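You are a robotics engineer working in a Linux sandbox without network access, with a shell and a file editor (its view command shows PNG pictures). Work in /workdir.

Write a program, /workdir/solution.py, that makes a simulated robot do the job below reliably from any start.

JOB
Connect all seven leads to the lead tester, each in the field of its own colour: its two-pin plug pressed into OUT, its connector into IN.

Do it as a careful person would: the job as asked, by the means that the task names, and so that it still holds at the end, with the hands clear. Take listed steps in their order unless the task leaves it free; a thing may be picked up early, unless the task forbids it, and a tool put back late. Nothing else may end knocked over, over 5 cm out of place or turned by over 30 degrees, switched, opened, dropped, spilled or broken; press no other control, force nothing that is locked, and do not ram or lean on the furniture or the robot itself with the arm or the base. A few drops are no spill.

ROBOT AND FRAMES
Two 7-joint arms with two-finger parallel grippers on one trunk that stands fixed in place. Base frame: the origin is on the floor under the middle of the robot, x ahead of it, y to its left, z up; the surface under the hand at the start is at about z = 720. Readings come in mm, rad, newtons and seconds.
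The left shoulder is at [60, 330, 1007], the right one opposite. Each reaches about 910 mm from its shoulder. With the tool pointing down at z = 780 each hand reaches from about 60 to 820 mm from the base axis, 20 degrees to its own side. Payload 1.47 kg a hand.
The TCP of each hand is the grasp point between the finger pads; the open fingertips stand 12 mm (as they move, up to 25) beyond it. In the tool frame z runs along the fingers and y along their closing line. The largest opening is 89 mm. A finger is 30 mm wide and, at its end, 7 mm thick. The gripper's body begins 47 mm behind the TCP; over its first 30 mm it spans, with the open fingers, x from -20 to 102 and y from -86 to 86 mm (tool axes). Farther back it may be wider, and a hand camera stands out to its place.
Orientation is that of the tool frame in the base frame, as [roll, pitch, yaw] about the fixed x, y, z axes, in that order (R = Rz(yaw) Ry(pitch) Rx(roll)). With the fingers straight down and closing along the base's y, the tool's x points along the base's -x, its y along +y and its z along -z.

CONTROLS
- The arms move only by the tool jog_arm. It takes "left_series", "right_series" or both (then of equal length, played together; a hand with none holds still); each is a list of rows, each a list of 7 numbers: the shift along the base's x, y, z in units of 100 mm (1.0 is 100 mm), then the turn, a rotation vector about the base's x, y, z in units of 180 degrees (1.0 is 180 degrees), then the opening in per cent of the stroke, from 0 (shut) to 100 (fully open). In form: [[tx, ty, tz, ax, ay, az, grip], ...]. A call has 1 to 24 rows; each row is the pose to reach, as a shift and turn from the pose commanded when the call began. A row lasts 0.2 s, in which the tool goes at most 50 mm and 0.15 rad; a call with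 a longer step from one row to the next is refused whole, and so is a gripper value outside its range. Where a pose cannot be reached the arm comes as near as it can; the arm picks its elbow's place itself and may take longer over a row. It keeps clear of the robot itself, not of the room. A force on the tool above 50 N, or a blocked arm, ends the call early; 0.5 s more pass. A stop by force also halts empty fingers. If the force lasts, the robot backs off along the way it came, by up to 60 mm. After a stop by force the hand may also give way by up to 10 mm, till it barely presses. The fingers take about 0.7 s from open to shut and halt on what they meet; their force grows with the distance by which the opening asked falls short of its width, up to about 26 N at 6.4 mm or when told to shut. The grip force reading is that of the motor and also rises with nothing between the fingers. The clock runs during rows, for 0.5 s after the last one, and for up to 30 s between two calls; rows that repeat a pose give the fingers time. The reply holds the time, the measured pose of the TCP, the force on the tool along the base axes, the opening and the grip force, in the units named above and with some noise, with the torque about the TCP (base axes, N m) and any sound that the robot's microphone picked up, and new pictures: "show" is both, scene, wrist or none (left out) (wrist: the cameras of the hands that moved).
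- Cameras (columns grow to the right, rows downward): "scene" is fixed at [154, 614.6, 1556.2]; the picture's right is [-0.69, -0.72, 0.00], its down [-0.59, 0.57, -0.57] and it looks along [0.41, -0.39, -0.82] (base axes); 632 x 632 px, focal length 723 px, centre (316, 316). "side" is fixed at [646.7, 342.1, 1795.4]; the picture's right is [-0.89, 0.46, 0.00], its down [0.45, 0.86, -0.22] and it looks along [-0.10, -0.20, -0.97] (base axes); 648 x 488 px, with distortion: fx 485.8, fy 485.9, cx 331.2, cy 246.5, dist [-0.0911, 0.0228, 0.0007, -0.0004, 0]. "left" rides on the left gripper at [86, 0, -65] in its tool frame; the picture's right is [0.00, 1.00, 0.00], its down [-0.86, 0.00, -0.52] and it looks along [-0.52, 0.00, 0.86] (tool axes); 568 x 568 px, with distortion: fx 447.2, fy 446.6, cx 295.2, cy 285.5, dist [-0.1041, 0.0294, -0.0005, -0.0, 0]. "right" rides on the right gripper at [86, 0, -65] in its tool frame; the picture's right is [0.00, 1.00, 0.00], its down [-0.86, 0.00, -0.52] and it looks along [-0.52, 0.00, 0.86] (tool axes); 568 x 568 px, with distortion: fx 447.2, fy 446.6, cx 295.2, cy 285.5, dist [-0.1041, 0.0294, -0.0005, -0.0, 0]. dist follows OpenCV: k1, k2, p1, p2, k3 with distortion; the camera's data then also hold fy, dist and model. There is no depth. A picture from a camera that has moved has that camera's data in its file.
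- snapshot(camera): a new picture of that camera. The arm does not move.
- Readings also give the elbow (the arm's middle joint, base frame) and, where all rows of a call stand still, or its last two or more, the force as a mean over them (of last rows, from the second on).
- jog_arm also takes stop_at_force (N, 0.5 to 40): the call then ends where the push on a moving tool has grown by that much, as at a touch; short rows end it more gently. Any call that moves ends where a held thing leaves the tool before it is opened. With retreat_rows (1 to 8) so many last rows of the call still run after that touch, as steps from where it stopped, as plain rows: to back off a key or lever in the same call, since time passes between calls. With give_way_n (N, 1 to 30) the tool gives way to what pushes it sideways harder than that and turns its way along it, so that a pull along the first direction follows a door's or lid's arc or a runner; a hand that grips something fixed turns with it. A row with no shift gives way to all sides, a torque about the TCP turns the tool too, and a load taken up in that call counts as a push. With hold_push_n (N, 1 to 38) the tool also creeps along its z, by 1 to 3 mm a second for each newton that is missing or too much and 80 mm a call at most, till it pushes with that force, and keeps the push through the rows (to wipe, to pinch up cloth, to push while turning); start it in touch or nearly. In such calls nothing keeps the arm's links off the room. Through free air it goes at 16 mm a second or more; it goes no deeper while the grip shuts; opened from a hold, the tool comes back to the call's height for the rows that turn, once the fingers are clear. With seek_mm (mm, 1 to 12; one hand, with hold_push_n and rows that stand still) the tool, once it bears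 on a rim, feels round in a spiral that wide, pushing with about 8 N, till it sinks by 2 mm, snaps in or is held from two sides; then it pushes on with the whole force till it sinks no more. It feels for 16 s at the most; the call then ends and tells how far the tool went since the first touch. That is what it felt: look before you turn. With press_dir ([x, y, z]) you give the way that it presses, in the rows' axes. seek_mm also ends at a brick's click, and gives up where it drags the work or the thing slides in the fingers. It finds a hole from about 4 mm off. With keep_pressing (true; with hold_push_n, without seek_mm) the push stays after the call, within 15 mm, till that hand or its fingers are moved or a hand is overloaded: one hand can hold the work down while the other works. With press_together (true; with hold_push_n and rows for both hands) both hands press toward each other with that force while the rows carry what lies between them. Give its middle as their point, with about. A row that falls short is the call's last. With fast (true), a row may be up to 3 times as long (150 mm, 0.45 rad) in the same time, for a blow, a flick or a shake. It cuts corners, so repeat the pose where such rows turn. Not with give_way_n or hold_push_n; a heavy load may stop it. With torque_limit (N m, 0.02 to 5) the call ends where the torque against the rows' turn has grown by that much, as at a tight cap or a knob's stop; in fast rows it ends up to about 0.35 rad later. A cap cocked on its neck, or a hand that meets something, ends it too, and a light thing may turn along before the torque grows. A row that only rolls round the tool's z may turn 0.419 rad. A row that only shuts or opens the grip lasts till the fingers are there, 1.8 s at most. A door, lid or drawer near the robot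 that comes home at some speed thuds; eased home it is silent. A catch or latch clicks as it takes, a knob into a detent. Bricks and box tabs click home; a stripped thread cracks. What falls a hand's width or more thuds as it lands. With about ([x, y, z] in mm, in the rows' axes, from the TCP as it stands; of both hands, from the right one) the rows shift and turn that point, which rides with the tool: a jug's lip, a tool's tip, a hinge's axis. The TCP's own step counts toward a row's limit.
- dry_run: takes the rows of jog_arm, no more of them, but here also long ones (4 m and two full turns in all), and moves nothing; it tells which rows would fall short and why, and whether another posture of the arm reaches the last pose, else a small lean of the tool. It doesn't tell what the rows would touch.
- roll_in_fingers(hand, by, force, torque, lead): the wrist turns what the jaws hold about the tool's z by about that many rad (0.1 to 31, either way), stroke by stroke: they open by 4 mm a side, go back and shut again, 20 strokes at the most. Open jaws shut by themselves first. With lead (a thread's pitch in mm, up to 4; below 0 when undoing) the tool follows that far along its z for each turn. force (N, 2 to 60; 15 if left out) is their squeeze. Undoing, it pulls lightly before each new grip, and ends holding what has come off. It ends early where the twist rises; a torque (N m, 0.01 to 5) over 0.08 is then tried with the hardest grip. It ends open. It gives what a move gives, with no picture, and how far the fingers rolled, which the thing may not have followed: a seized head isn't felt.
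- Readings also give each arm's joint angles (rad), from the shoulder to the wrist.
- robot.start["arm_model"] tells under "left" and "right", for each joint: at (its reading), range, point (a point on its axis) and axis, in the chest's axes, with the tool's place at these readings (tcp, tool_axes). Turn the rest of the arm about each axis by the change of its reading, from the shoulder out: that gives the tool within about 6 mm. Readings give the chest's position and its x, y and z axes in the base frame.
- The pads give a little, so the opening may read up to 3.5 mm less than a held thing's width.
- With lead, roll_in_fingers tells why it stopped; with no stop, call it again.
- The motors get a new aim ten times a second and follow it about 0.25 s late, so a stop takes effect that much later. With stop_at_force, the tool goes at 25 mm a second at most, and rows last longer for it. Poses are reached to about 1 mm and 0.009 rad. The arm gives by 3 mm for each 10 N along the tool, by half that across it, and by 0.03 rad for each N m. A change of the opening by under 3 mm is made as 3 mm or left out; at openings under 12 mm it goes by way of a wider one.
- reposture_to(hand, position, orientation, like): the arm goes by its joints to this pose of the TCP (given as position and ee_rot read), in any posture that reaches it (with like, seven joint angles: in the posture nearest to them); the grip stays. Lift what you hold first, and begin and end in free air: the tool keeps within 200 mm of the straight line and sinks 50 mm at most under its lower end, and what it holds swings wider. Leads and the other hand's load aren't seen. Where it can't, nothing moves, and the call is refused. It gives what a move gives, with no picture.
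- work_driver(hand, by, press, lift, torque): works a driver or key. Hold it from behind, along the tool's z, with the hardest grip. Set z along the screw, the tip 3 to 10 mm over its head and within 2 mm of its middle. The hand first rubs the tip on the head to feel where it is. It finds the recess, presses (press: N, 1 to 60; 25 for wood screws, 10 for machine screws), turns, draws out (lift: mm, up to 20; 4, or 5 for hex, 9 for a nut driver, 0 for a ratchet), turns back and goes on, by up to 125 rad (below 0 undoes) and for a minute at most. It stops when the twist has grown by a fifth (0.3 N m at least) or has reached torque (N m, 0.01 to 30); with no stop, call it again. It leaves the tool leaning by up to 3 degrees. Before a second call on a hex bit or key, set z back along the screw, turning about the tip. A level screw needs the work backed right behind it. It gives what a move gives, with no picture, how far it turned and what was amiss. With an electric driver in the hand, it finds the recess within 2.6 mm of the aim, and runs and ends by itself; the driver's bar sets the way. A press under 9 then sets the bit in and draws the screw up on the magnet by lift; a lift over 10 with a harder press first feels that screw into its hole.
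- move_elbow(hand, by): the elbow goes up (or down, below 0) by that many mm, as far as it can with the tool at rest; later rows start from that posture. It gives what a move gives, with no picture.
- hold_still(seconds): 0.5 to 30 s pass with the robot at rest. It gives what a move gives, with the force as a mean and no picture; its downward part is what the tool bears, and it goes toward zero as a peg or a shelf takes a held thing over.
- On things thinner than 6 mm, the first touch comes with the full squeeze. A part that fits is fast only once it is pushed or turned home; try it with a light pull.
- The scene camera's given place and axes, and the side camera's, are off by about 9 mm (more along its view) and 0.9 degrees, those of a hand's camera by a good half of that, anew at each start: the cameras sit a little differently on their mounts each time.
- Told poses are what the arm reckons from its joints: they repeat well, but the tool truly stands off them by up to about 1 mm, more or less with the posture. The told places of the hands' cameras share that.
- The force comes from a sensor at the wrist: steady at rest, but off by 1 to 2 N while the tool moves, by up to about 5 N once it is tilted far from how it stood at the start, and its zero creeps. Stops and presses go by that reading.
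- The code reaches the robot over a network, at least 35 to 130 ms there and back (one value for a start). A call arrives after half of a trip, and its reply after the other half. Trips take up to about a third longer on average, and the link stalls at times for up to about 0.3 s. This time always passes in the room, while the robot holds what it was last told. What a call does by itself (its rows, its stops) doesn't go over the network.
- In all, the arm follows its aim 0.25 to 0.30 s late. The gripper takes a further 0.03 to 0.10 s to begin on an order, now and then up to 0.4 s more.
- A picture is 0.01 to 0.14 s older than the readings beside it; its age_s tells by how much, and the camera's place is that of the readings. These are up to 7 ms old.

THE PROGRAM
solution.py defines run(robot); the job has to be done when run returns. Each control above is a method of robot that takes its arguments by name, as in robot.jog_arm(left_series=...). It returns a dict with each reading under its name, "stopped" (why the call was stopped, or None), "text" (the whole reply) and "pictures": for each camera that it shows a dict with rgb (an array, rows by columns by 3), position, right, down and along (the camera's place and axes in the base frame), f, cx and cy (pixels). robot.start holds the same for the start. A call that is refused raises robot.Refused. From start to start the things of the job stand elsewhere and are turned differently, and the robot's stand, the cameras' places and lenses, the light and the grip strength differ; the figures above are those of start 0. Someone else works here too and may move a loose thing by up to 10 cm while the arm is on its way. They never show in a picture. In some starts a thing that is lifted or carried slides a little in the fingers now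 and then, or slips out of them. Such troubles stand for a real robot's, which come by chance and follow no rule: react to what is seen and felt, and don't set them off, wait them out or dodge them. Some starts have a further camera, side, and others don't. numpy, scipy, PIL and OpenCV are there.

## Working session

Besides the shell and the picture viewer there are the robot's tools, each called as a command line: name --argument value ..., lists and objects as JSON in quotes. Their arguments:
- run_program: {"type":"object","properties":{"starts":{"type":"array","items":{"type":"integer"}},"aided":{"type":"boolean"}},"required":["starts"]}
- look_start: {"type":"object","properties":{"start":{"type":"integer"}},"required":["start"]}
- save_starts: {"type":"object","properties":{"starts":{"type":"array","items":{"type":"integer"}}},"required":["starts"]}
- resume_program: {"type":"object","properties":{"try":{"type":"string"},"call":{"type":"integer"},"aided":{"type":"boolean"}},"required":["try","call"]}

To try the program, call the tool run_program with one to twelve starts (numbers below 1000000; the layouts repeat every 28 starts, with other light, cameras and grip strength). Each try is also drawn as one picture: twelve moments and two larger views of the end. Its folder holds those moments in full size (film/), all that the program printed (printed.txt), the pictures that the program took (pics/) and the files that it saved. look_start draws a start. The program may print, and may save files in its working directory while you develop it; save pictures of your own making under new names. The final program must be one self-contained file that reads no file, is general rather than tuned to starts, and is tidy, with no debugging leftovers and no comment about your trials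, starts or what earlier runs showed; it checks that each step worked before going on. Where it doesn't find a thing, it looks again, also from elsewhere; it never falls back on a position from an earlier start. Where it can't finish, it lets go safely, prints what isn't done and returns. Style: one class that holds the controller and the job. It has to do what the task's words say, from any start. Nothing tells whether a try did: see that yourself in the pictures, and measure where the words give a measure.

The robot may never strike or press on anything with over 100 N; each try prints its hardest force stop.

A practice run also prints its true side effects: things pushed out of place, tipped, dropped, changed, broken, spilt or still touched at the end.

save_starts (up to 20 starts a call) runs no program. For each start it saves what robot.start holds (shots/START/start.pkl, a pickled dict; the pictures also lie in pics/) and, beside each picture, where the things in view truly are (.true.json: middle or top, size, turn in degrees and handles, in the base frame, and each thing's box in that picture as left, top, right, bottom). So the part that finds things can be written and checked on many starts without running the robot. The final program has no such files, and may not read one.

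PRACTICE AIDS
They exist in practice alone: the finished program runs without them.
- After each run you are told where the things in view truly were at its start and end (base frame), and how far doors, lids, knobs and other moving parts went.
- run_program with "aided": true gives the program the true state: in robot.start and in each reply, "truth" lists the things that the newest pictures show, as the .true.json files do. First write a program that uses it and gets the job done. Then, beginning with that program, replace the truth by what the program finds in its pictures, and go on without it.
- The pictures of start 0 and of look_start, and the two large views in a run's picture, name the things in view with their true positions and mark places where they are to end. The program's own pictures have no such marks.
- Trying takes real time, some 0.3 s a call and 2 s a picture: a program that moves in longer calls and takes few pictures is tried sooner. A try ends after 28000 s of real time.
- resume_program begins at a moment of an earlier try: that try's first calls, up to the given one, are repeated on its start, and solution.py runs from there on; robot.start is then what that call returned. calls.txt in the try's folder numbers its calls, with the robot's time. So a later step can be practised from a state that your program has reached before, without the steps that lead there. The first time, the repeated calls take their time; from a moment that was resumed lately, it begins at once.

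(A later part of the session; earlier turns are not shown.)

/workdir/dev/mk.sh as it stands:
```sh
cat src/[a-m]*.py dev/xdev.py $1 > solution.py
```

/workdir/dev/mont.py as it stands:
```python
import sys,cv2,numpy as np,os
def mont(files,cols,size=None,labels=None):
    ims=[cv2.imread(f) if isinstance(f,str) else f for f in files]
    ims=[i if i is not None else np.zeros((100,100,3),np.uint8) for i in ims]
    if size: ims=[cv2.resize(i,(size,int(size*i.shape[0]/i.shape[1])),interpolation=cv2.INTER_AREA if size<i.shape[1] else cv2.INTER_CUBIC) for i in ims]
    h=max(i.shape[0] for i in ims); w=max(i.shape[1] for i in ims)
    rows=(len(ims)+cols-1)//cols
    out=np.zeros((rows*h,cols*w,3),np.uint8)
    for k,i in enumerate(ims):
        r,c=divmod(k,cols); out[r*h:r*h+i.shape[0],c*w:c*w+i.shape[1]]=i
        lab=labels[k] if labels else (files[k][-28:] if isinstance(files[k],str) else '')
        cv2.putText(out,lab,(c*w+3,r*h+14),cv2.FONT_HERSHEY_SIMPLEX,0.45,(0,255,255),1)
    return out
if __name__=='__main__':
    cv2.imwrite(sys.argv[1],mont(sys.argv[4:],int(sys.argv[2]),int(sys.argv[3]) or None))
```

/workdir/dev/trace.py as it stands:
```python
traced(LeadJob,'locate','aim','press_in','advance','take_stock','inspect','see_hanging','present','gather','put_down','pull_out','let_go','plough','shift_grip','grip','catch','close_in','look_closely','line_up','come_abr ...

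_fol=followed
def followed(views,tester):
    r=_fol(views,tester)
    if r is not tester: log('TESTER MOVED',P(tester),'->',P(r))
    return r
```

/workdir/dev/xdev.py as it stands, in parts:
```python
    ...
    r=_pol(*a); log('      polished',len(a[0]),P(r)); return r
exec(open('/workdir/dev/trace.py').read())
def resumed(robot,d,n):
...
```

```bash
cd /workdir; tail -14 runs/041_start3/log.txt | cut -c1-220; W=900 python dev/sum.py 041
```

```text
    ~~~~~~~~~~~~~^^^^^^
  File "solution.py", line 1667, in set_down
    self.look_closely(end[0], place)
    ~~~~~~~~~~~~~~~~~^^^^^^^^^^^^^^^
  File "solution.py", line 2086, in g
    try: r=f(s,*a,**k)
           ~^^^^^^^^^^
  File "solution.py", line 1340, in look_closely
    self.tester = followed(views, self.tester, 10.0) if views else self.tester
                  ~~~~~~~~^^^^^^^^^^^^^^^^^^^^^^^^^^
TypeError: followed() takes 2 positional arguments but 3 were given

STATE 57
END [('grey', 'plug'), ('grey', 'connector'), ('green', 'plug'), ('green', 'connector'), ('brown', 'plug'), ('brown', 'connector')]
041_start2 sim 477 real 360 195 calls  | grey@40 Rc ^ <66 thud> <nosnap 78> plough <nosnap 92> plough <nosnap 105> plough <nosnap 116> [118:it does not go in] downL ^p+ downR CRASH END [('grey', 'connector'), ('green', 'plug'), ('green', 'connector'), ('brown', 'plug'), ('brown', 'connector')] 

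041_start3 sim 118 real 112 57 calls  | grey@37 Rp~ CRASH END [('grey', 'plug'), ('grey', 'connector'), ('green', 'plug'), ('green', 'connector'), ('brown', 'plug'), ('brown', 'connector')] 

041_start5 sim 118 real 117 59 calls  | grey@38 Rp~ CRASH END [('grey', 'plug'), ('grey', 'connector'), ('green', 'plug'), ('green', 'connector'), ('brown', 'plug'), ('brown', 'connector')] 

041_start6 sim 207 real 186 98 calls  | grey@39 Rc ^+ downR CRASH END [('grey', 'connector'), ('green', 'plug'), ('green', 'connector'), ('brown', 'plug'), ('brown', 'connector')] 

041_start8 sim 214 real 191 101 calls  | grey@36 Rc ^+ downR CRASH END [('grey', 'connector'), ('green', 'plug'), ('green', 'connector'), ('brown', 'plug'), ('brown', 'connector')] 

041_start11 sim 123 real 116 60 calls  | grey@40 Rp~ CRASH END [('grey', 'plug'), ('grey', 'connector'), ('green', 'plug'), ('green', 'connector'), ('brown', 'plug'), ('brown', 'connector')] 

041_start13 sim 116 real 126 58 calls  | grey@38 Rp~ CRASH END [('grey', 'plug'), ('grey', 'connector'), ('green', 'plug'), ('green', 'connector'), ('brown', 'plug'), ('brown', 'connector')] 

041_start22 sim 120 real 123 58 calls  | grey@38 Rp CRASH END [('grey', 'plug'), ('grey', 'connector'), ('green', 'plug'), ('green', 'connector'), ('brown', 'plug'), ('brown', 'connector')] 

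041_start24 sim 118 real 114 59 calls  | grey@36 Rp~ CRASH END [('grey', 'plug'), ('grey', 'connector'), ('green', 'plug'), ('green', 'connector'), ('brown', 'plug'), ('brown', 'connector')] 

041_start25 sim 123 real 123 58 calls  | grey@37 Rp~ CRASH END [('grey', 'plug'), ('grey', 'connector'), ('green', 'plug'), ('green', 'connector'), ('brown', 'plug'), ('brown', 'connector')] 

041_start26 sim 225 real 187 105 calls  | grey@37 Rc ^+ downR CRASH END [('grey', 'connector'), ('green', 'plug'), ('green', 'connector'), ('brown', 'plug'), ('brown', 'connector')] 

041_start27 sim 216 real 179 98 calls  | grey@38 Rc ^+ downR CRASH END [('grey', 'connector'), ('green', 'plug'), ('green', 'connector'), ('brown', 'plug'), ('brown', 'connector')] 
```

```bash
cd /workdir && cat dev/trace.py | grep -n -A4 "followed" ; python - <<'EOF'
import re
s=open('/workdir/dev/trace.py').read()
s=re.sub(r'def followed\((\w+),\s*(\w+)\):',r'def followed(\1,\2,*more):',s)
s=re.sub(r'(_\w+)\((views|v),\s*(tester|t)\)',r'\1(\2,\3,*more)',s)
open('/workdir/dev/trace.py','w').write(s)
EOF
grep -n -A4 "followed" dev/trace.py; bash dev/mk.sh dev/f41.py
```

```text
3:_fol=followed
4:def followed(views,tester):
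5-    r=_fol(views,tester)
6-    if r is not tester: log('TESTER MOVED',P(tester),'->',P(r))
7-    return r
3:_fol=followed
4:def followed(views,tester,*more):
5-    r=_fol(views,tester,*more)
6-    if r is not tester: log('TESTER MOVED',P(tester),'->',P(r))
7-    return r
```

run_program --starts '[3,22,6,5,11,2,8,13,24,25,26,27]' --aided true

```text
start 3: the program ran to its end; ended at 997 s after 434 calls; force stops 0; side effects: none; picture: runs/042_start3/film.png
truly, at the start (base frame, mm): black lead middle [680.0, -324.0, 723.0]; black lead plug middle [654.0, -215.0, 727.0], turned 0.0 degrees; black lead connector middle [706.0, -217.0, 727.0], turned 0.0 degrees; red lead middle [878.0, 385.0, 723.0]; red lead plug middle [830.0, 283.0, 727.0], turned 168.0 degrees; red lead connector middle [881.0, 274.0, 727.0], turned 168.0 degrees; white lead middle [488.0, -241.0, 723.0]; white lead plug middle [493.0, -129.0, 727.0], turned -16.0 degrees; white lead connector middle [543.0, -146.0, 727.0], turned -16.0 degrees; blue lead middle [530.0, 419.0, 723.0]; blue lead plug middle [502.0, 311.0, 727.0], turned 178.0 degrees; blue lead connector middle [554.0, 312.0, 727.0], turned 178.0 degrees; brown lead middle [750.0, 73.0, 723.0]; brown lead plug middle [753.0, 185.0, 727.0], turned -15.0 degrees; brown lead connector middle [803.0, 170.0, 727.0], turned -15.0 degrees; green lead middle [736.0, 374.0, 723.0]
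truly, at the end (base frame, mm): black lead middle [670.0, -281.0, 723.0]; black lead plug middle [614.0, -176.0, 727.0], turned 16.0 degrees; black lead connector middle [679.0, -175.0, 727.0], turned 13.0 degrees; red lead middle [878.0, 385.0, 723.0]; red lead plug middle [830.0, 283.0, 727.0], turned 168.0 degrees; red lead connector middle [881.0, 274.0, 727.0], turned 168.0 degrees; white lead middle [493.0, -235.0, 723.0]; white lead plug middle [481.0, -124.0, 727.0], turned -5.0 degrees; white lead connector middle [509.0, -132.0, 727.0], turned 8.0 degrees; blue lead middle [530.0, 419.0, 723.0]; blue lead plug middle [502.0, 311.0, 727.0], turned 178.0 degrees; blue lead connector middle [554.0, 312.0, 727.0], turned 178.0 degrees; brown lead middle [750.0, 73.0, 723.0]; brown lead plug middle [753.0, 185.0, 727.0], turned -15.0 degrees; brown lead connector middle [803.0, 170.0, 727.0], turned -15.0 degrees; green lead middle [736.0, 374.0, 723.0]

start 22: the program ran to its end; ended at 648 s after 309 calls; force stops 0; side effects: none; picture: runs/042_start22/film.png
truly, at the start (base frame, mm): black lead middle [629.0, -274.0, 723.0]; black lead plug middle [604.0, -165.0, 727.0], turned 0.0 degrees; black lead connector middle [656.0, -167.0, 727.0], turned 0.0 degrees; red lead middle [718.0, 476.0, 724.0]; red lead plug middle [733.0, 364.0, 728.0], turned -160.0 degrees; red lead connector middle [780.0, 386.0, 727.0], turned -159.0 degrees; white lead middle [507.0, -271.0, 723.0]; white lead plug middle [431.0, -189.0, 727.0], turned 30.0 degrees; white lead connector middle [477.0, -165.0, 727.0], turned 30.0 degrees; blue lead middle [547.0, 454.0, 723.0]; blue lead plug middle [473.0, 371.0, 727.0], turned 152.0 degrees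; blue lead connector middle [519.0, 348.0, 727.0], turned 152.0 degrees; brown lead middle [725.0, 70.0, 723.0]; brown lead plug middle [731.0, 182.0, 727.0], turned -16.0 degrees; brown lead connector middle [781.0, 165.0, 727.0], turned -16.0 degrees; green lead middle [672.0, 441.0, 724.0]
truly, at the end (base frame, mm): black lead middle [629.0, -274.0, 723.0]; black lead plug middle [604.0, -165.0, 727.0], turned 0.0 degrees; black lead connector middle [656.0, -167.0, 727.0], turned 0.0 degrees; red lead middle [718.0, 476.0, 724.0]; red lead plug middle [733.0, 364.0, 728.0], turned -160.0 degrees; red lead connector middle [780.0, 386.0, 727.0], turned -159.0 degrees; white lead middle [507.0, -271.0, 723.0]; white lead plug middle [431.0, -189.0, 727.0], turned 30.0 degrees; white lead connector middle [477.0, -165.0, 727.0], turned 30.0 degrees; blue lead middle [547.0, 454.0, 723.0]; blue lead plug middle [473.0, 371.0, 727.0], turned 152.0 degrees; blue lead connector middle [519.0, 348.0, 727.0], turned 152.0 degrees; brown lead middle [725.0, 70.0, 723.0]; brown lead plug middle [731.0, 182.0, 727.0], turned -16.0 degrees; brown lead connector middle [781.0, 165.0, 727.0], turned -16.0 degrees; green lead middle [672.0, 441.0, 724.0]

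start 6: the program ran to its end; ended at 816 s after 378 calls; force stops 0; side effects: none; picture: runs/042_start6/film.png
truly, at the start (base frame, mm): black lead middle [725.0, -159.0, 723.0]; black lead plug middle [701.0, -50.0, 727.0], turned -1.0 degrees; black lead connector middle [755.0, -54.0, 728.0], turned -1.0 degrees; red lead middle [796.0, 343.0, 723.0]; red lead plug middle [807.0, 231.0, 727.0], turned -161.0 degrees; red lead connector middle [855.0, 250.0, 727.0], turned -161.0 degrees; white lead middle [399.0, -165.0, 723.0]; white lead plug middle [401.0, -54.0, 727.0], turned -14.0 degrees; white lead connector middle [451.0, -68.0, 727.0], turned -14.0 degrees; blue lead middle [504.0, 373.0, 723.0]; blue lead plug middle [426.0, 293.0, 727.0], turned 149.0 degrees; blue lead connector middle [471.0, 268.0, 727.0], turned 149.0 degrees; brown lead middle [765.0, 43.0, 723.0]; brown lead plug middle [739.0, 152.0, 727.0], turned 0.0 degrees; brown lead connector middle [791.0, 149.0, 727.0], turned 0.0 degrees; green lead middle [712.0, 370.0, 723.0]
truly, at the end (base frame, mm): black lead middle [726.0, -160.0, 723.0]; black lead plug middle [701.0, -50.0, 727.0], turned -1.0 degrees; black lead connector middle [755.0, -54.0, 727.0], turned 1.0 degrees; red lead middle [796.0, 343.0, 723.0]; red lead plug middle [807.0, 231.0, 727.0], turned -161.0 degrees; red lead connector middle [855.0, 250.0, 727.0], turned -161.0 degrees; white lead middle [400.0, -167.0, 723.0]; white lead plug middle [397.0, -54.0, 727.0], turned -12.0 degrees; white lead connector middle [453.0, -71.0, 727.0], turned -14.0 degrees; blue lead middle [504.0, 373.0, 723.0]; blue lead plug middle [426.0, 293.0, 727.0], turned 149.0 degrees; blue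 lead connector middle [471.0, 268.0, 727.0], turned 149.0 degrees; brown lead middle [588.0, 35.0, 818.0]; brown lead plug middle [598.0, 69.0, 785.0], turned 88.0 degrees; brown lead connector middle [542.0, 72.0, 787.0], turned 87.0 degrees; green lead middle [548.0, -2.0, 799.0]

start 5: the program ran to its end; ended at 453 s after 201 calls; force stops 1, the hardest at 50 N; side effects: none; picture: runs/042_start5/film.png
truly, at the start (base frame, mm): black lead middle [782.0, -166.0, 723.0]; black lead plug middle [718.0, -74.0, 727.0], turned 22.0 degrees; black lead connector middle [767.0, -57.0, 727.0], turned 22.0 degrees; red lead middle [773.0, 397.0, 723.0]; red lead plug middle [724.0, 295.0, 727.0], turned 168.0 degrees; red lead connector middle [776.0, 286.0, 727.0], turned 168.0 degrees; white lead middle [375.0, -267.0, 723.0]; white lead plug middle [389.0, -156.0, 727.0], turned -20.0 degrees; white lead connector middle [437.0, -175.0, 727.0], turned -20.0 degrees; blue lead middle [519.0, 461.0, 723.0]; blue lead plug middle [499.0, 351.0, 727.0], turned -177.0 degrees; blue lead connector middle [551.0, 356.0, 727.0], turned -177.0 degrees; brown lead middle [817.0, 18.0, 723.0]; brown lead plug middle [740.0, 100.0, 727.0], turned 30.0 degrees; brown lead connector middle [786.0, 124.0, 727.0], turned 30.0 degrees; green lead middle [612.0, 488.0, 723.0]
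truly, at the end (base frame, mm): black lead middle [783.0, -166.0, 723.0]; black lead plug middle [718.0, -76.0, 727.0], turned 26.0 degrees; black lead connector middle [768.0, -57.0, 727.0], turned 22.0 degrees; red lead middle [773.0, 397.0, 723.0]; red lead plug middle [724.0, 295.0, 727.0], turned 168.0 degrees; red lead connector middle [776.0, 286.0, 727.0], turned 168.0 degrees; white lead middle [375.0, -267.0, 723.0]; white lead plug middle [389.0, -156.0, 727.0], turned -20.0 degrees; white lead connector middle [437.0, -175.0, 727.0], turned -20.0 degrees; blue lead middle [519.0, 461.0, 723.0]; blue lead plug middle [499.0, 351.0, 727.0], turned -177.0 degrees; blue lead connector middle [551.0, 356.0, 727.0], turned -177.0 degrees; brown lead middle [817.0, 18.0, 723.0]; brown lead plug middle [740.0, 100.0, 727.0], turned 30.0 degrees; brown lead connector middle [786.0, 124.0, 727.0], turned 30.0 degrees; green lead middle [612.0, 488.0, 723.0]

start 11: the program ran to its end; ended at 326 s after 150 calls; force stops 0; side effects: none; picture: runs/042_start11/film.png
truly, at the start (base frame, mm): black lead middle [629.0, -314.0, 723.0]; black lead plug middle [601.0, -206.0, 727.0], turned 1.0 degrees; black lead connector middle [653.0, -207.0, 727.0], turned 1.0 degrees; red lead middle [725.0, 428.0, 723.0]; red lead plug middle [726.0, 316.0, 727.0], turned -166.0 degrees; red lead connector middle [776.0, 331.0, 727.0], turned -166.0 degrees; white lead middle [397.0, -313.0, 723.0]; white lead plug middle [412.0, -203.0, 727.0], turned -21.0 degrees; white lead connector middle [460.0, -223.0, 727.0], turned -21.0 degrees; blue lead middle [453.0, 430.0, 723.0]; blue lead plug middle [431.0, 320.0, 727.0], turned -178.0 degrees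; blue lead connector middle [483.0, 324.0, 727.0], turned -178.0 degrees; brown lead middle [704.0, -28.0, 723.0]; brown lead plug middle [708.0, 84.0, 727.0], turned -15.0 degrees; brown lead connector middle [758.0, 68.0, 727.0], turned -15.0 degrees; green lead middle [699.0, 308.0, 723.0]
truly, at the end (base frame, mm): black lead middle [628.0, -314.0, 723.0]; black lead plug middle [601.0, -206.0, 727.0], turned 1.0 degrees; black lead connector middle [653.0, -207.0, 727.0], turned 1.0 degrees; red lead middle [725.0, 428.0, 723.0]; red lead plug middle [726.0, 316.0, 727.0], turned -166.0 degrees; red lead connector middle [776.0, 331.0, 727.0], turned -166.0 degrees; white lead middle [397.0, -313.0, 723.0]; white lead plug middle [412.0, -203.0, 727.0], turned -21.0 degrees; white lead connector middle [460.0, -223.0, 727.0], turned -21.0 degrees; blue lead middle [453.0, 430.0, 723.0]; blue lead plug middle [431.0, 320.0, 727.0], turned -178.0 degrees; blue lead connector middle [483.0, 324.0, 727.0], turned -178.0 degrees; brown lead middle [704.0, -28.0, 723.0]; brown lead plug middle [708.0, 84.0, 727.0], turned -15.0 degrees; brown lead connector middle [758.0, 68.0, 727.0], turned -15.0 degrees; green lead middle [699.0, 308.0, 723.0]

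start 2: the program ran to its end; ended at 1038 s after 503 calls; force stops 0; side effects: grey lead plug is still touched; picture: runs/042_start2/film.png
truly, at the start (base frame, mm): black lead middle [632.0, -274.0, 724.0]; black lead plug middle [604.0, -165.0, 727.0], turned 0.0 degrees; black lead connector middle [659.0, -168.0, 728.0], turned 2.0 degrees; red lead middle [808.0, 397.0, 723.0]; red lead plug middle [766.0, 292.0, 727.0], turned 172.0 degrees; red lead connector middle [818.0, 287.0, 727.0], turned 172.0 degrees; white lead middle [551.0, -256.0, 723.0]; white lead plug middle [498.0, -158.0, 727.0], turned 15.0 degrees; white lead connector middle [549.0, -146.0, 727.0], turned 15.0 degrees; blue lead middle [557.0, 473.0, 723.0]; blue lead plug middle [496.0, 379.0, 727.0], turned 161.0 degrees; blue lead connector middle [546.0, 363.0, 727.0], turned 161.0 degrees; brown lead middle [789.0, 23.0, 723.0]; brown lead plug middle [745.0, 126.0, 727.0], turned 10.0 degrees; brown lead connector middle [797.0, 133.0, 727.0], turned 10.0 degrees; green lead middle [676.0, 407.0, 723.0]
truly, at the end (base frame, mm): black lead middle [554.0, -276.0, 745.0]; black lead plug middle [578.0, -170.0, 734.0], turned -103.0 degrees; black lead connector middle [535.0, -173.0, 732.0], turned 97.0 degrees; red lead middle [808.0, 397.0, 723.0]; red lead plug middle [766.0, 292.0, 727.0], turned 172.0 degrees; red lead connector middle [818.0, 287.0, 727.0], turned 172.0 degrees; white lead middle [551.0, -256.0, 723.0]; white lead plug middle [498.0, -158.0, 727.0], turned 16.0 degrees; white lead connector middle [549.0, -145.0, 727.0], turned 15.0 degrees; blue lead middle [557.0, 473.0, 723.0]; blue lead plug middle [496.0, 379.0, 727.0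], turned 161.0 degrees; blue lead connector middle [546.0, 363.0, 727.0], turned 161.0 degrees; brown lead middle [295.0, 24.0, 726.0]; brown lead plug middle [325.0, 85.0, 734.0], turned -156.0 degrees; brown lead connector middle [325.0, 137.0, 733.0], turned -129.0 degrees; green lead middle [413.0, -77.0, 772.0]

start 8: the program ran to its end; ended at 952 s after 429 calls; force stops 0; side effects: none; picture: runs/042_start8/film.png
truly, at the start (base frame, mm): black lead middle [704.0, -223.0, 724.0]; black lead plug middle [676.0, -122.0, 727.0], turned 11.0 degrees; black lead connector middle [727.0, -114.0, 727.0], turned 11.0 degrees; red lead middle [729.0, 424.0, 723.0]; red lead plug middle [736.0, 312.0, 727.0], turned -163.0 degrees; red lead connector middle [785.0, 329.0, 727.0], turned -163.0 degrees; white lead middle [542.0, -320.0, 723.0]; white lead plug middle [494.0, -218.0, 727.0], turned 12.0 degrees; white lead connector middle [545.0, -209.0, 727.0], turned 12.0 degrees; blue lead middle [409.0, 352.0, 723.0]; blue lead plug middle [392.0, 242.0, 727.0], turned -176.0 degrees; blue lead connector middle [443.0, 248.0, 727.0], turned -176.0 degrees; brown lead middle [750.0, 29.0, 723.0]; brown lead plug middle [683.0, 118.0, 727.0], turned 24.0 degrees; brown lead connector middle [731.0, 138.0, 727.0], turned 24.0 degrees; green lead middle [628.0, 408.0, 723.0]
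truly, at the end (base frame, mm): black lead middle [672.0, -223.0, 723.0]; black lead plug middle [666.0, -124.0, 727.0], turned -5.0 degrees; black lead connector middle [724.0, -116.0, 727.0], turned -9.0 degrees; red lead middle [729.0, 424.0, 723.0]; red lead plug middle [736.0, 312.0, 727.0], turned -163.0 degrees; red lead connector middle [785.0, 329.0, 727.0], turned -163.0 degrees; white lead middle [542.0, -320.0, 723.0]; white lead plug middle [494.0, -219.0, 727.0], turned 13.0 degrees; white lead connector middle [545.0, -210.0, 727.0], turned 12.0 degrees; blue lead middle [409.0, 352.0, 723.0]; blue lead plug middle [392.0, 242.0, 727.0], turned -176.0 degrees; blue lead connector middle [443.0, 248.0, 727.0], turned -176.0 degrees; brown lead middle [346.0, -143.0, 735.0]; brown lead plug middle [369.0, -234.0, 733.0], turned -15.0 degrees; brown lead connector middle [401.0, -219.0, 743.0], turned 44.0 degrees; green lead middle [378.0, -94.0, 765.0]

start 13: the program ran to its end; ended at 1017 s after 486 calls; force stops 0; side effects: grey lead plug is still touched; grey lead connector is still touched; grey lead is still touched; picture: runs/042_start13/film.png
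truly, at the start (base frame, mm): black lead middle [746.0, -175.0, 723.0]; black lead plug middle [704.0, -71.0, 727.0], turned 9.0 degrees; black lead connector middle [756.0, -65.0, 727.0], turned 11.0 degrees; red lead middle [734.0, 464.0, 723.0]; red lead plug middle [733.0, 352.0, 727.0], turned -167.0 degrees; red lead connector middle [784.0, 366.0, 727.0], turned -167.0 degrees; white lead middle [484.0, -284.0, 723.0]; white lead plug middle [488.0, -172.0, 727.0], turned -15.0 degrees; white lead connector middle [538.0, -188.0, 727.0], turned -15.0 degrees; blue lead middle [435.0, 478.0, 723.0]; blue lead plug middle [414.0, 368.0, 727.0], turned -177.0 degrees; blue lead connector middle [466.0, 373.0, 727.0], turned -177.0 degrees; brown lead middle [775.0, 67.0, 723.0]; brown lead plug middle [754.0, 177.0, 727.0], turned -2.0 degrees; brown lead connector middle [806.0, 173.0, 727.0], turned -2.0 degrees; green lead middle [624.0, 467.0, 723.0]
truly, at the end (base frame, mm): black lead middle [741.0, -176.0, 723.0]; black lead plug middle [704.0, -71.0, 727.0], turned 9.0 degrees; black lead connector middle [756.0, -66.0, 727.0], turned 6.0 degrees; red lead middle [734.0, 464.0, 723.0]; red lead plug middle [733.0, 352.0, 727.0], turned -167.0 degrees; red lead connector middle [784.0, 366.0, 727.0], turned -167.0 degrees; white lead middle [489.0, -289.0, 723.0]; white lead plug middle [516.0, -186.0, 727.0], turned -32.0 degrees; white lead connector middle [559.0, -201.0, 727.0], turned -26.0 degrees; blue lead middle [435.0, 478.0, 723.0]; blue lead plug middle [414.0, 368.0, 727.0], turned -177.0 degrees; blue lead connector middle [466.0, 373.0, 727.0], turned -177.0 degrees; brown lead middle [571.0, -8.0, 824.0]; brown lead plug middle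 [557.0, 28.0, 786.0], turned 102.0 degrees; brown lead connector middle [502.0, 16.0, 788.0], turned 101.0 degrees; green lead middle [321.0, 205.0, 729.0]

start 24: the program ran to its end; ended at 294 s after 136 calls; force stops 0; side effects: none; picture: runs/042_start24/film.png
truly, at the start (base frame, mm): black lead middle [637.0, -273.0, 723.0]; black lead plug middle [605.0, -166.0, 727.0], turned 3.0 degrees; black lead connector middle [658.0, -165.0, 727.0], turned 3.0 degrees; red lead middle [805.0, 361.0, 723.0]; red lead plug middle [808.0, 249.0, 727.0], turned -165.0 degrees; red lead connector middle [857.0, 264.0, 727.0], turned -165.0 degrees; white lead middle [543.0, -315.0, 723.0]; white lead plug middle [510.0, -208.0, 727.0], turned 4.0 degrees; white lead connector middle [562.0, -206.0, 727.0], turned 4.0 degrees; blue lead middle [522.0, 438.0, 723.0]; blue lead plug middle [487.0, 332.0, 727.0], turned 175.0 degrees; blue lead connector middle [539.0, 329.0, 727.0], turned 175.0 degrees; brown lead middle [760.0, 13.0, 723.0]; brown lead plug middle [794.0, 120.0, 727.0], turned -31.0 degrees; brown lead connector middle [838.0, 91.0, 727.0], turned -31.0 degrees; green lead middle [678.0, 470.0, 723.0]
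truly, at the end (base frame, mm): black lead middle [631.0, -274.0, 723.0]; black lead plug middle [605.0, -166.0, 727.0], turned 3.0 degrees; black lead connector middle [657.0, -167.0, 727.0], turned -3.0 degrees; red lead middle [805.0, 361.0, 723.0]; red lead plug middle [808.0, 249.0, 727.0], turned -165.0 degrees; red lead connector middle [857.0, 264.0, 727.0], turned -165.0 degrees; white lead middle [543.0, -315.0, 723.0]; white lead plug middle [510.0, -208.0, 727.0], turned 4.0 degrees; white lead connector middle [562.0, -206.0, 727.0], turned 4.0 degrees; blue lead middle [522.0, 438.0, 723.0]; blue lead plug middle [487.0, 332.0, 727.0], turned 175.0 degrees; blue lead connector middle [539.0, 329.0, 727.0], turned 175.0 degrees; brown lead middle [760.0, 13.0, 723.0]; brown lead plug middle [794.0, 120.0, 727.0], turned -31.0 degrees; brown lead connector middle [838.0, 91.0, 727.0], turned -31.0 degrees; green lead middle [678.0, 470.0, 723.0]

start 25: the program ran to its end; ended at 303 s after 129 calls; force stops 0; side effects: none; picture: runs/042_start25/film.png
truly, at the start (base frame, mm): black lead middle [682.0, -273.0, 724.0]; black lead plug middle [654.0, -165.0, 728.0], turned 1.0 degrees; black lead connector middle [706.0, -167.0, 727.0], turned 0.0 degrees; red lead middle [817.0, 477.0, 723.0]; red lead plug middle [776.0, 373.0, 727.0], turned 172.0 degrees; red lead connector middle [828.0, 368.0, 727.0], turned 172.0 degrees; white lead middle [618.0, -250.0, 725.0]; white lead plug middle [546.0, -169.0, 727.0], turned 29.0 degrees; white lead connector middle [588.0, -141.0, 727.0], turned 23.0 degrees; blue lead middle [442.0, 442.0, 723.0]; blue lead plug middle [447.0, 330.0, 727.0], turned -164.0 degrees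; blue lead connector middle [496.0, 346.0, 727.0], turned -164.0 degrees; brown lead middle [772.0, 63.0, 723.0]; brown lead plug middle [791.0, 174.0, 727.0], turned -23.0 degrees; brown lead connector middle [838.0, 151.0, 727.0], turned -23.0 degrees; green lead middle [708.0, 433.0, 723.0]
truly, at the end (base frame, mm): black lead middle [681.0, -274.0, 724.0]; black lead plug middle [654.0, -165.0, 728.0], turned 1.0 degrees; black lead connector middle [706.0, -167.0, 727.0], turned 0.0 degrees; red lead middle [817.0, 477.0, 723.0]; red lead plug middle [776.0, 373.0, 727.0], turned 172.0 degrees; red lead connector middle [828.0, 368.0, 727.0], turned 172.0 degrees; white lead middle [618.0, -250.0, 725.0]; white lead plug middle [546.0, -169.0, 727.0], turned 29.0 degrees; white lead connector middle [588.0, -141.0, 727.0], turned 23.0 degrees; blue lead middle [442.0, 442.0, 723.0]; blue lead plug middle [447.0, 330.0, 727.0], turned -164.0 degrees; blue lead connector middle [496.0, 346.0, 727.0], turned -164.0 degrees; brown lead middle [772.0, 63.0, 723.0]; brown lead plug middle [791.0, 174.0, 727.0], turned -23.0 degrees; brown lead connector middle [838.0, 151.0, 727.0], turned -23.0 degrees; green lead middle [708.0, 433.0, 723.0]

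start 26: the program ran to its end; ended at 253 s after 124 calls; force stops 0; side effects: none; picture: runs/042_start26/film.png
truly, at the start (base frame, mm): black lead middle [628.0, -371.0, 724.0]; black lead plug middle [605.0, -261.0, 727.0], turned -2.0 degrees; black lead connector middle [659.0, -265.0, 728.0], turned -3.0 degrees; red lead middle [696.0, 308.0, 723.0]; red lead plug middle [742.0, 205.0, 727.0], turned -142.0 degrees; red lead connector middle [782.0, 239.0, 727.0], turned -142.0 degrees; white lead middle [391.0, -284.0, 723.0]; white lead plug middle [384.0, -173.0, 727.0], turned -10.0 degrees; white lead connector middle [435.0, -183.0, 727.0], turned -10.0 degrees; blue lead middle [332.0, 199.0, 723.0]; blue lead plug middle [374.0, 95.0, 727.0], turned -145.0 degrees; blue lead connector middle [415.0, 127.0, 727.0], turned -145.0 degrees; brown lead middle [739.0, -90.0, 723.0]; brown lead plug middle [742.0, 5.0, 727.0], turned -9.0 degrees; brown lead connector middle [793.0, -6.0, 727.0], turned -9.0 degrees; green lead middle [561.0, 332.0, 723.0]
truly, at the end (base frame, mm): black lead middle [631.0, -366.0, 723.0]; black lead plug middle [605.0, -262.0, 727.0], turned -1.0 degrees; black lead connector middle [631.0, -257.0, 727.0], turned 12.0 degrees; red lead middle [696.0, 308.0, 723.0]; red lead plug middle [742.0, 205.0, 727.0], turned -142.0 degrees; red lead connector middle [782.0, 239.0, 727.0], turned -142.0 degrees; white lead middle [391.0, -284.0, 723.0]; white lead plug middle [384.0, -173.0, 727.0], turned -9.0 degrees; white lead connector middle [435.0, -183.0, 727.0], turned -10.0 degrees; blue lead middle [332.0, 199.0, 723.0]; blue lead plug middle [374.0, 95.0, 727.0], turned -145.0 degrees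; blue lead connector middle [415.0, 127.0, 727.0], turned -145.0 degrees; brown lead middle [739.0, -91.0, 723.0]; brown lead plug middle [742.0, 5.0, 727.0], turned -9.0 degrees; brown lead connector middle [793.0, -6.0, 727.0], turned -9.0 degrees; green lead middle [561.0, 332.0, 723.0]

start 27: the program ran to its end; ended at 481 s after 205 calls; force stops 0; side effects: none; picture: runs/042_start27/film.png
truly, at the start (base frame, mm): black lead middle [630.0, -324.0, 723.0]; black lead plug middle [604.0, -215.0, 727.0], turned 0.0 degrees; black lead connector middle [656.0, -217.0, 727.0], turned 0.0 degrees; red lead middle [781.0, 280.0, 723.0]; red lead plug middle [819.0, 174.0, 727.0], turned -147.0 degrees; red lead connector middle [861.0, 204.0, 727.0], turned -147.0 degrees; white lead middle [478.0, -335.0, 723.0]; white lead plug middle [469.0, -223.0, 727.0], turned -9.0 degrees; white lead connector middle [520.0, -233.0, 727.0], turned -9.0 degrees; blue lead middle [511.0, 255.0, 723.0]; blue lead plug middle [425.0, 184.0, 727.0], turned 143.0 degrees; blue lead connector middle [467.0, 154.0, 727.0], turned 143.0 degrees; brown lead middle [755.0, 19.0, 723.0]; brown lead plug middle [704.0, 119.0, 727.0], turned 14.0 degrees; brown lead connector middle [755.0, 130.0, 727.0], turned 14.0 degrees; green lead middle [715.0, 371.0, 724.0]
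truly, at the end (base frame, mm): black lead middle [630.0, -324.0, 723.0]; black lead plug middle [604.0, -215.0, 727.0], turned 0.0 degrees; black lead connector middle [656.0, -217.0, 727.0], turned 0.0 degrees; red lead middle [781.0, 280.0, 723.0]; red lead plug middle [819.0, 174.0, 727.0], turned -147.0 degrees; red lead connector middle [861.0, 204.0, 727.0], turned -147.0 degrees; white lead middle [478.0, -335.0, 723.0]; white lead plug middle [469.0, -223.0, 727.0], turned -9.0 degrees; white lead connector middle [520.0, -233.0, 727.0], turned -9.0 degrees; blue lead middle [511.0, 255.0, 723.0]; blue lead plug middle [425.0, 184.0, 727.0], turned 143.0 degrees; blue lead connector middle [467.0, 154.0, 727.0], turned 143.0 degrees; brown lead middle [755.0, 19.0, 723.0]; brown lead plug middle [704.0, 119.0, 727.0], turned 14.0 degrees; brown lead connector middle [755.0, 130.0, 727.0], turned 14.0 degrees; green lead middle [715.0, 371.0, 724.0]
```

```bash
cd /workdir; W=1200 python dev/sum.py 042
```

```text
042_start2 sim 1038 real 834 502 calls  | grey@40 Rc <48 thud> ^+ downR | green@106 Lp ^p++ | brown@178 Lp~ Lp ^++ | grey@258 PULL <269 pop> ^ <270 pop, pop> TESTER@287p [287:its hanging end cannot be got at] ^ [312:row 5 (right hand): the force on the tool changed by as much] <314 pop stopped > [314:row 12 (right hand): the force on the tool changed by as muc] AFRESH downR downL TESTER@334 Lp [338:row 1 (left hand): the force on the tool changed by as much ] AFRESH loc Lp ^p <396 thud, thud> [411:the fingers have not got it] loc Lc~t [438:row 1 (left hand): the force on the tool changed by as much ] AFRESH loc Lc~t [475:row 1 (left hand): the force on the tool changed by as much ] AFRESH loc Lp END [('grey', 'plug'), ('grey', 'connector')] 

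042_start3 sim 996 real 706 433 calls  | grey@37 Rp~ Lp ^ <nosnap 111> plough <nosnap 125> shift [128:the fingers have not got it] ^ [135:the hand cannot lift it] AFRESH downR Rc ^+ downR loc PULL <259 pop> ^pp <nosnap 325> plough <nosnap 339> shift [342:the fingers have not got it] ^ [349:the hand cannot lift it] AFRESH downR Rc ^ [401:the hands cannot bring it to its field]++ END [('green', 'plug'), ('green', 'connector'), ('brown', 'plug'), ('brown', 'connector')] 

042_start5 sim 453 real 361 200 calls  | grey@38 Rp~ loc Rc ^+ downR Rc [136:it does not lie as it seemed to] Rc downR Rc downR Rc <nosnap 182> plough+ END [('green', 'plug'), ('green', 'connector'), ('brown', 'plug'), ('brown', 'connector')] 

042_start6 sim 816 real 626 378 calls  | grey@39 Rc ^+ downR | green@98 Lc~ <113 thud> Rc ^++ | brown@210 Lp~ Lp ^++ | grey@286 PULL [294:row 1 (left hand): the force on the tool changed by as much ] loc Rc <nosnap 319> plough <nosnap 333> plough <nosnap 346> plough <nosnap 357> shift+ INSPECT END [] 

042_start8 sim 952 real 897 429 calls  | grey@36 Rc ^+ downR | green@106 Lp ^p++ | brown@172 Lp~ Lp ^++ | grey@253 PULL <264 pop> ^ <265 pop, pop, po> TESTER@280 [287:the arm cannot change its posture] ^ [326:row 20 (left hand): the force on the tool changed by as much] <nosnap 332> plough <nosnap 346> plough <nosnap 359> plough <nosnap 370> [372:it does not go in] AFRESH downR downL loc Rc~ [411:it does not lie as it seemed to] AFRESH loc CRASH END [('grey', 'plug'), ('grey', 'connector')] 

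042_start11 sim 325 real 269 149 calls  | grey@40 Rp~ Lp ^+ downR Rc+ END [('green', 'plug'), ('green', 'connector'), ('brown', 'plug'), ('brown', 'connector')] 

042_start13 sim 1016 real 809 485 calls  | grey@38 Rp~ Lp ^+ downR | green@121 Lp ^p++ | brown@195 Lp~ Lp ^++ | grey@276 PULL <287 pop> ^ <288 pop, pop>p [354:row 13 (left hand): the force on the tool changed by as much] [357:row 14 (left hand): the force on the tool changed by as much] AFRESH downL <364 thud, thud> downR loc Lp~t ^ downL ^ [485:the hands cannot bring it to its field] END [('grey', 'plug'), ('grey', 'connector')] 

042_start22 sim 648 real 487 308 calls  | grey@38 Rp loc Rc ^p+ downR Rc downR Rc downR Rc [226:it does not lie as it seemed to] Rc downR PULL <256 pop> ^++ END [('green', 'plug'), ('green', 'connector'), ('brown', 'plug'), ('brown', 'connector')] 

042_start24 sim 294 real 251 135 calls  | grey@36 Rp~ Lp ^+ downR Rc+ END [('green', 'plug'), ('green', 'connector'), ('brown', 'plug'), ('brown', 'connector')] 

042_start25 sim 303 real 269 128 calls  | grey@37 Rp~ Lp ^+ downR Rc+ END [('green', 'plug'), ('green', 'connector'), ('brown', 'plug'), ('brown', 'connector')] 

042_start26 sim 253 real 241 123 calls  | grey@37 Rc ^+ downR Lc TESTER@117+ END [('green', 'plug'), ('green', 'connector'), ('brown', 'plug'), ('brown', 'connector')] 

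042_start27 sim 481 real 385 204 calls  | grey@38 Rc ^+ downR Rc downR Rc downR Rc [138:it does not lie as it seemed to] Rc [140:it does not lie as it seemed to] AFRESH PULL <150 pop> ^++ END [('green', 'plug'), ('green', 'connector'), ('brown', 'plug'), ('brown', 'connector')] 
```

```bash
cd /workdir && cat dev/vm.py | head -20; python dev/sg.py 042 3 100 136 | cut -c1-260
```

```text
import sys; sys.path.insert(0,'/workdir/dev')
import pickle,glob,os,cv2,numpy as np
from mont import mont
cols,size=int(sys.argv[1]),int(sys.argv[2]); fs=[];names=[]
for a in sys.argv[3:]:
    if ':' in a: t,s=a.split(':'); d=f'/workdir/runs/{t}_start{s}'; allf=sorted(glob.glob(d+'/v*.pkl'),key=lambda f:int(os.path.basename(f)[1:].split('_')[0])); num=[int(os.path.basename(f)[1:].split('_')[0]) for f in allf]; continue
    if '-' in a: lo,hi=map(int,a.split('-')); sel=[f for f,n in zip(allf,num) if lo<=n<=hi]
    else: sel=[[f for f,n in zip(allf,num) if n<=int(a)][-1]]
    fs+=sel; names+=[s+':'+os.path.basename(f)[1:-4] for f in sel]
def im(f):
    a=pickle.load(open(f,'rb'))['rgb']; return (255*(a/255.)**0.8).astype(np.uint8)[...,::-1].copy()
cv2.imwrite('/workdir/view/a.png',mont([im(f) for f in fs],cols,size,names))
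 100repr(411,-44,957)g21.2 101repr(411,-44,957) 102repr(411,-44,957) 103repr(411,-44,958) 104repr(411,-44,957) 105l(430,109,930)g28.0 106l(552,-79,943) 107l(569,-105,946) 108l(647,-107,832)
>press_in left
>line_up left 109LOOKl 110l(648,-106,831) 111l(641,-108,818) «the left tool went since the first touch: [-8.1, -1.6, -6.2] row 2 (left hand): it sank and bears again, or is held from two sides» 112l(642,-108,841)
>line_up left 113LOOKl
>plough left ((0,72),(0,-13),(0,0),(16,0),(-16,0),(0,0),(0,18)) 114l(646,-107,862) 115l(641,-73,839) «row 22 (left hand): touch» 116l(633,-34,832) 117l(650,-34,831) 118l(648,-120,832) 119l(649,-106,832) 120l(656,-107,831) 121l(633,-106,832) 122l(648,-107,832) 
>shift_grip left 126l(638,-108,814)g35.6 127l(651,-107,814) 128l(652,-107,814)g0.0
<shift_grip SETBACK the fingers have not got it
<press_in SETBACK the fingers have not got it 129l(651,-107,814)g10.0 130l(624,-106,861) 131l(583,-36,980) 132l(583,-36,980)
>catch left 133l(584,-36,1012) 134repl(202,417,1121) 135r(689,-350,1042)
<catch SETBACK the hand cannot lift it
>let_go
>put_down right 136r(430,140,832)
```

```bash
cd /workdir && python dev/vm.py 5 380 042:3 63 95 109 113 322 326 042:2 262-287 && grep -n "#11[01] \|#12[3-5] \|#32[3-5] \|#33[7-9] " runs/042_start3/log.txt | cut -c1-330; grep -n ">aim" -A6 runs/042_start3/log.txt | cut -c1-260 | head -20
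```

```text
136:    #110 jog l n=1 t=239 real=0.8/215 p=[648.4, -106.5, 830.7] F=[0.5, 0.7, -0.6] gap=28.0 q=[0.703, 0.813, -0.012, 1.398, -0.583, 0.588, -2.033]
137:    #111 jog l n=2 t=248 real=8.3/223 p=[641.2, -108.2, 818.2] F=[0.7, 0.2, 0.6] gap=28.0 q=[0.771, 0.81, -0.089, 1.463, -0.688, 0.51, -1.89] the left tool went since the first touch: [-8.1, -1.6, -6.2] stopped in row 2 (left hand): it sank and bears again, or is held from two sides; the commanded pose is now the measured on
151:    #123 jog l n=2 t=271 real=1.3/244 p=[649.1, -87.6, 831.0] F=[0.7, 0.4, -0.5] gap=28.0 q=[0.684, 0.766, -0.019, 1.491, -0.674, 0.527, -1.96]
152:    #124 jog l n=1 t=272 real=0.6/245 p=[648.1, -106.5, 836.1] F=[0.7, 0.7, -1.0] gap=28.0 q=[0.677, 0.808, 0.031, 1.386, -0.614, 0.621, -2.018]
153:    #125 jog l n=2 t=279 real=6.5/252 p=[637.6, -108.6, 814.6] F=[-0.1, 1.1, 0.9] gap=28.0 q=[0.86, 0.806, -0.194, 1.518, -0.867, 0.436, -1.667] the left tool went since the first touch: [-10.8, -1.5, -9.1] stopped in row 2 (left hand): it sank and bears again, or is held from two sides; the commanded pose is now the measure
420:    #323 look left
421:    #324 jog l n=1 t=722 real=0.6/541 p=[653.5, -106.3, 829.8] F=[0.1, 2.2, -1.2] gap=28.0 q=[0.824, 0.803, -0.178, 1.494, -0.918, 0.426, -1.655]
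422:    #325 jog l n=2 t=739 real=13.0/554 p=[655.8, -104.8, 824.7] F=[0.2, -1.0, 5.3] gap=28.4 q=[0.806, 0.81, -0.168, 1.494, -0.942, 0.401, -1.628] the left tool went since the first touch: [2.2, 2.0, -2.0]
436:    #337 jog l n=2 t=764 real=0.9/571 p=[653.5, -87.7, 827.7] F=[0.2, 2.6, -1.4] gap=28.4 q=[0.77, 0.768, -0.138, 1.55, -1.0, 0.408, -1.611]
437:    #338 jog l n=1 t=764 real=2.0/573 p=[653.5, -106.2, 830.6] F=[0.5, 2.8, -1.5] gap=28.4 q=[0.78, 0.799, -0.113, 1.482, -0.965, 0.463, -1.632]
438:    #339 jog l n=2 t=783 real=11.8/585 p=[663.2, -102.1, 812.5] F=[-0.2, 2.5, -0.3] gap=28.4 q=[0.764, 0.852, -0.113, 1.442, -0.986, 0.456, -1.611] the left tool went since the first touch: [10.1, 4.9, -12.2] stopped in row 2 (left hand): it sank and bears again, or is held from two sides; the commanded pose is now the measu
42:>aim plan(right plug~ pick [ 817.7 -159.7  749.6] x=[35 68 64] z=[ 29  57 -77] grip [-20.4   0.   22.1] x=[77  0 64] z=[ 64   0 -77] w=28.0 cost=6.7)
43-    #38 jog l n=5 t=66 real=2.5/103 p=[625.9, 199.8, 1018.7] F=[0.5, 0.2, -0.7] gap=88.8 q=[-0.625, 0.297, 0.648, 1.803, 0.789, 1.08, -1.782]
44-    #39 rep l n=0 t=68 real=1.0/104 p=[202.7, 417.8, 1121.7] F=[0.0, 0.1, -0.1] gap=88.8 q=[-0.567, -1.049, 0.005, 2.349, 0.007, 1.799, -2.011]
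45-    #40 jog r n=17 t=73 real=1.1/105 p=[818.2, -160.4, 820.5] F=[-0.1, 0.3, -0.2] gap=88.8 q=[-0.133, 1.103, 0.435, 1.038, 0.337, 0.723, -1.306]
46-    #41 look right
47-<aim <[ 817.9 -158.6  749.6] x=[36 68 64] z=[ 30  57 -77]> [6.6s]
48-    #42 jog r n=4 t=75 real=0.4/108 p=[817.8, -158.8, 775.0] F=[0.0, 0.4, 0.2] gap=42.4 q=[-0.131, 1.182, 0.447, 1.037, 0.342, 0.644, -1.353]
--
70:>aim plan(left plug pick [428.4  20.  746.4] x=[  6 -50  87] z=[ 10 -86 -50] grip [-22.    0.   18.9] x=[50  0 87] z=[ 87   0 -50] w=28.0 cost=1.6)
71-    #58 jog r n=3 t=124 real=0.9/134 p=[399.8, -26.0, 1019.4] F=[-0.3, 0.2, -0.2] gap=88.8 q=[0.541, -0.178, 0.201, 2.112, -0.023, 1.073, 2.623]
72-    #59 rep r n=0 t=130 real=1.7/136 p=[203.0, -417.1, 1121.2] F=[-0.1, 0.0, -0.3] gap=88.8 q=[-0.557, -1.049, 0.005, 2.349, 0.003, 1.801, -2.002]
73-    #60 jog l n=13 t=133 real=0.8/137 p=[427.9, 19.3, 816.1] F=[0.6, -0.2, -0.5] gap=88.8 q=[-0.155, 0.314, 0.579, 2.438, 1.756, 0.735, -2.684]
74-    #61 look left
75-<aim <[427.7  20.5 746.4] x=[  6 -50  87] z=[ 11 -86 -50]> [4.9s]
76-    #62 jog l n=3 t=135 real=0.4/139 p=[427.7, 20.6, 771.5] F=[0.7, 0.1, -0.4] gap=42.4 q=[-0.15, 0.478, 0.564, 2.393, 1.822, 0.695, -2.852]
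--
198:>aim plan(right connector pick [409.4 151.  757.9] x=[28 89 36] z=[ 58  14 -80] grip [-19.8   0.   22.3] x=[71  0 71] z=[ 71   0 -71] w=21.0 cost=1.9)
199-    #150 jog l n=4 t=347 real=1.0/296 p=[406.5, 283.9, 1035.3] F=[0.7, 1.0, -0.4] gap=88.8 q=[0.234, -0.485, -0.492, 2.417, 0.595, 1.281, -2.314]
200-    #151 rep l n=0 t=349 real=0.5/296 p=[202.7, 416.8, 1122.1] F=[0.7, 0.8, -0.1] gap=88.8 q=[-0.559, -1.052, 0.003, 2.349, 0.005, 1.801, -2.005]
201-    #152 rep r n=0 t=353 real=0.8/297 p=[379.7, 167.7, 1038.8] F=[-0.2, 0.2, -0.1] gap=88.8 q=[0.745, 0.115, 0.421, 1.88, -0.738, 0.876, 0.389]
```

View /workdir/view/a.png

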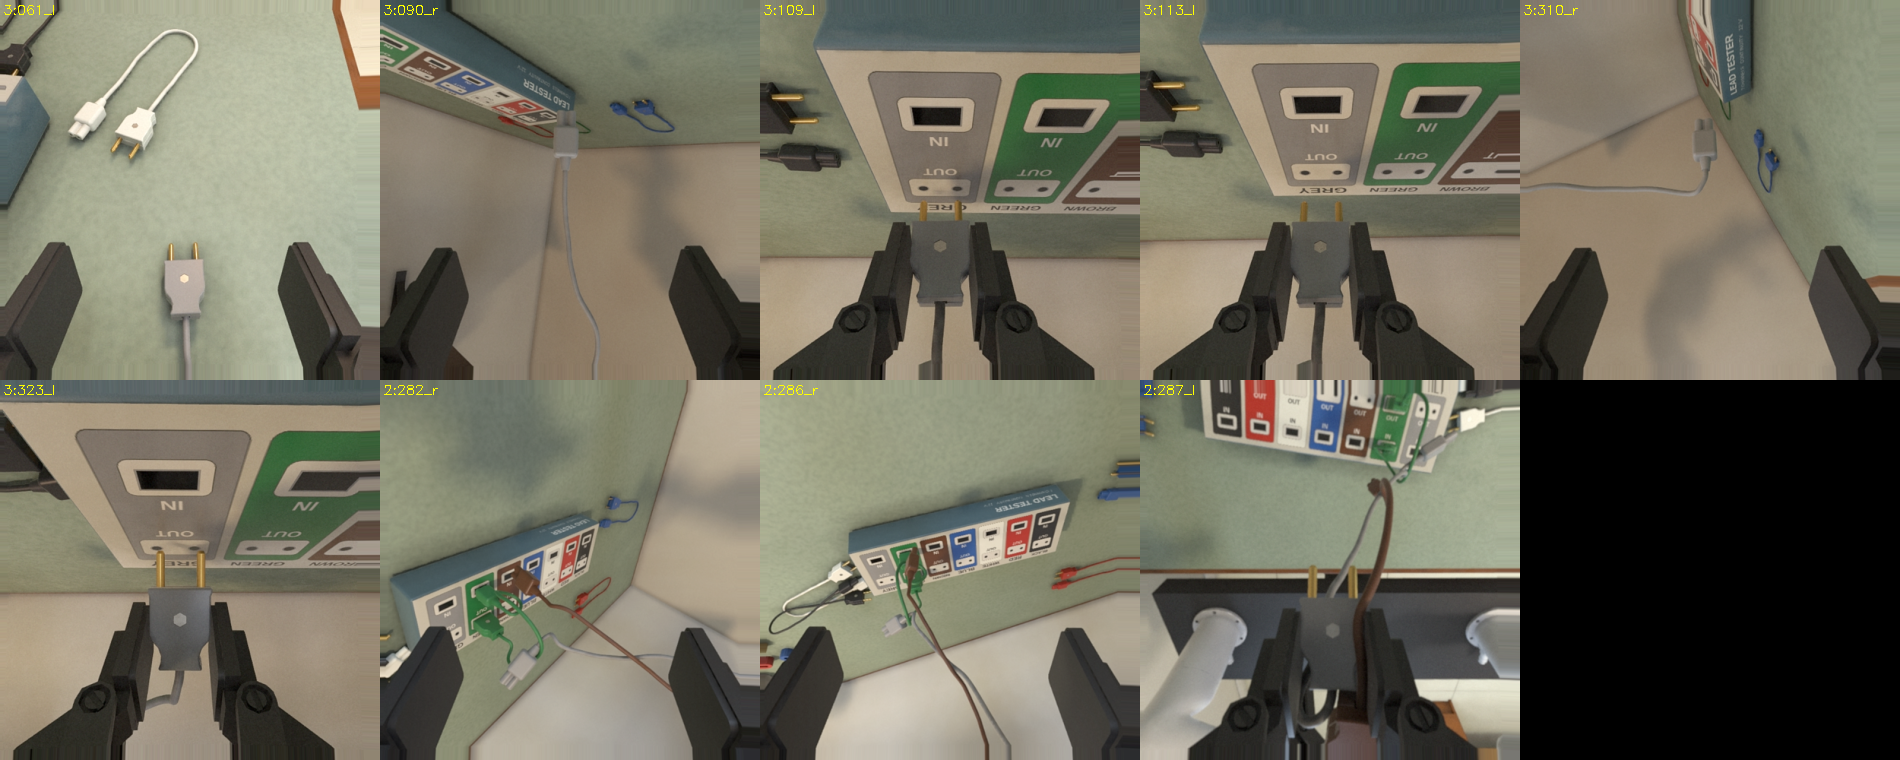

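```bash
cd /workdir && python dev/lu3.py plug
```

```text
(no output)
```

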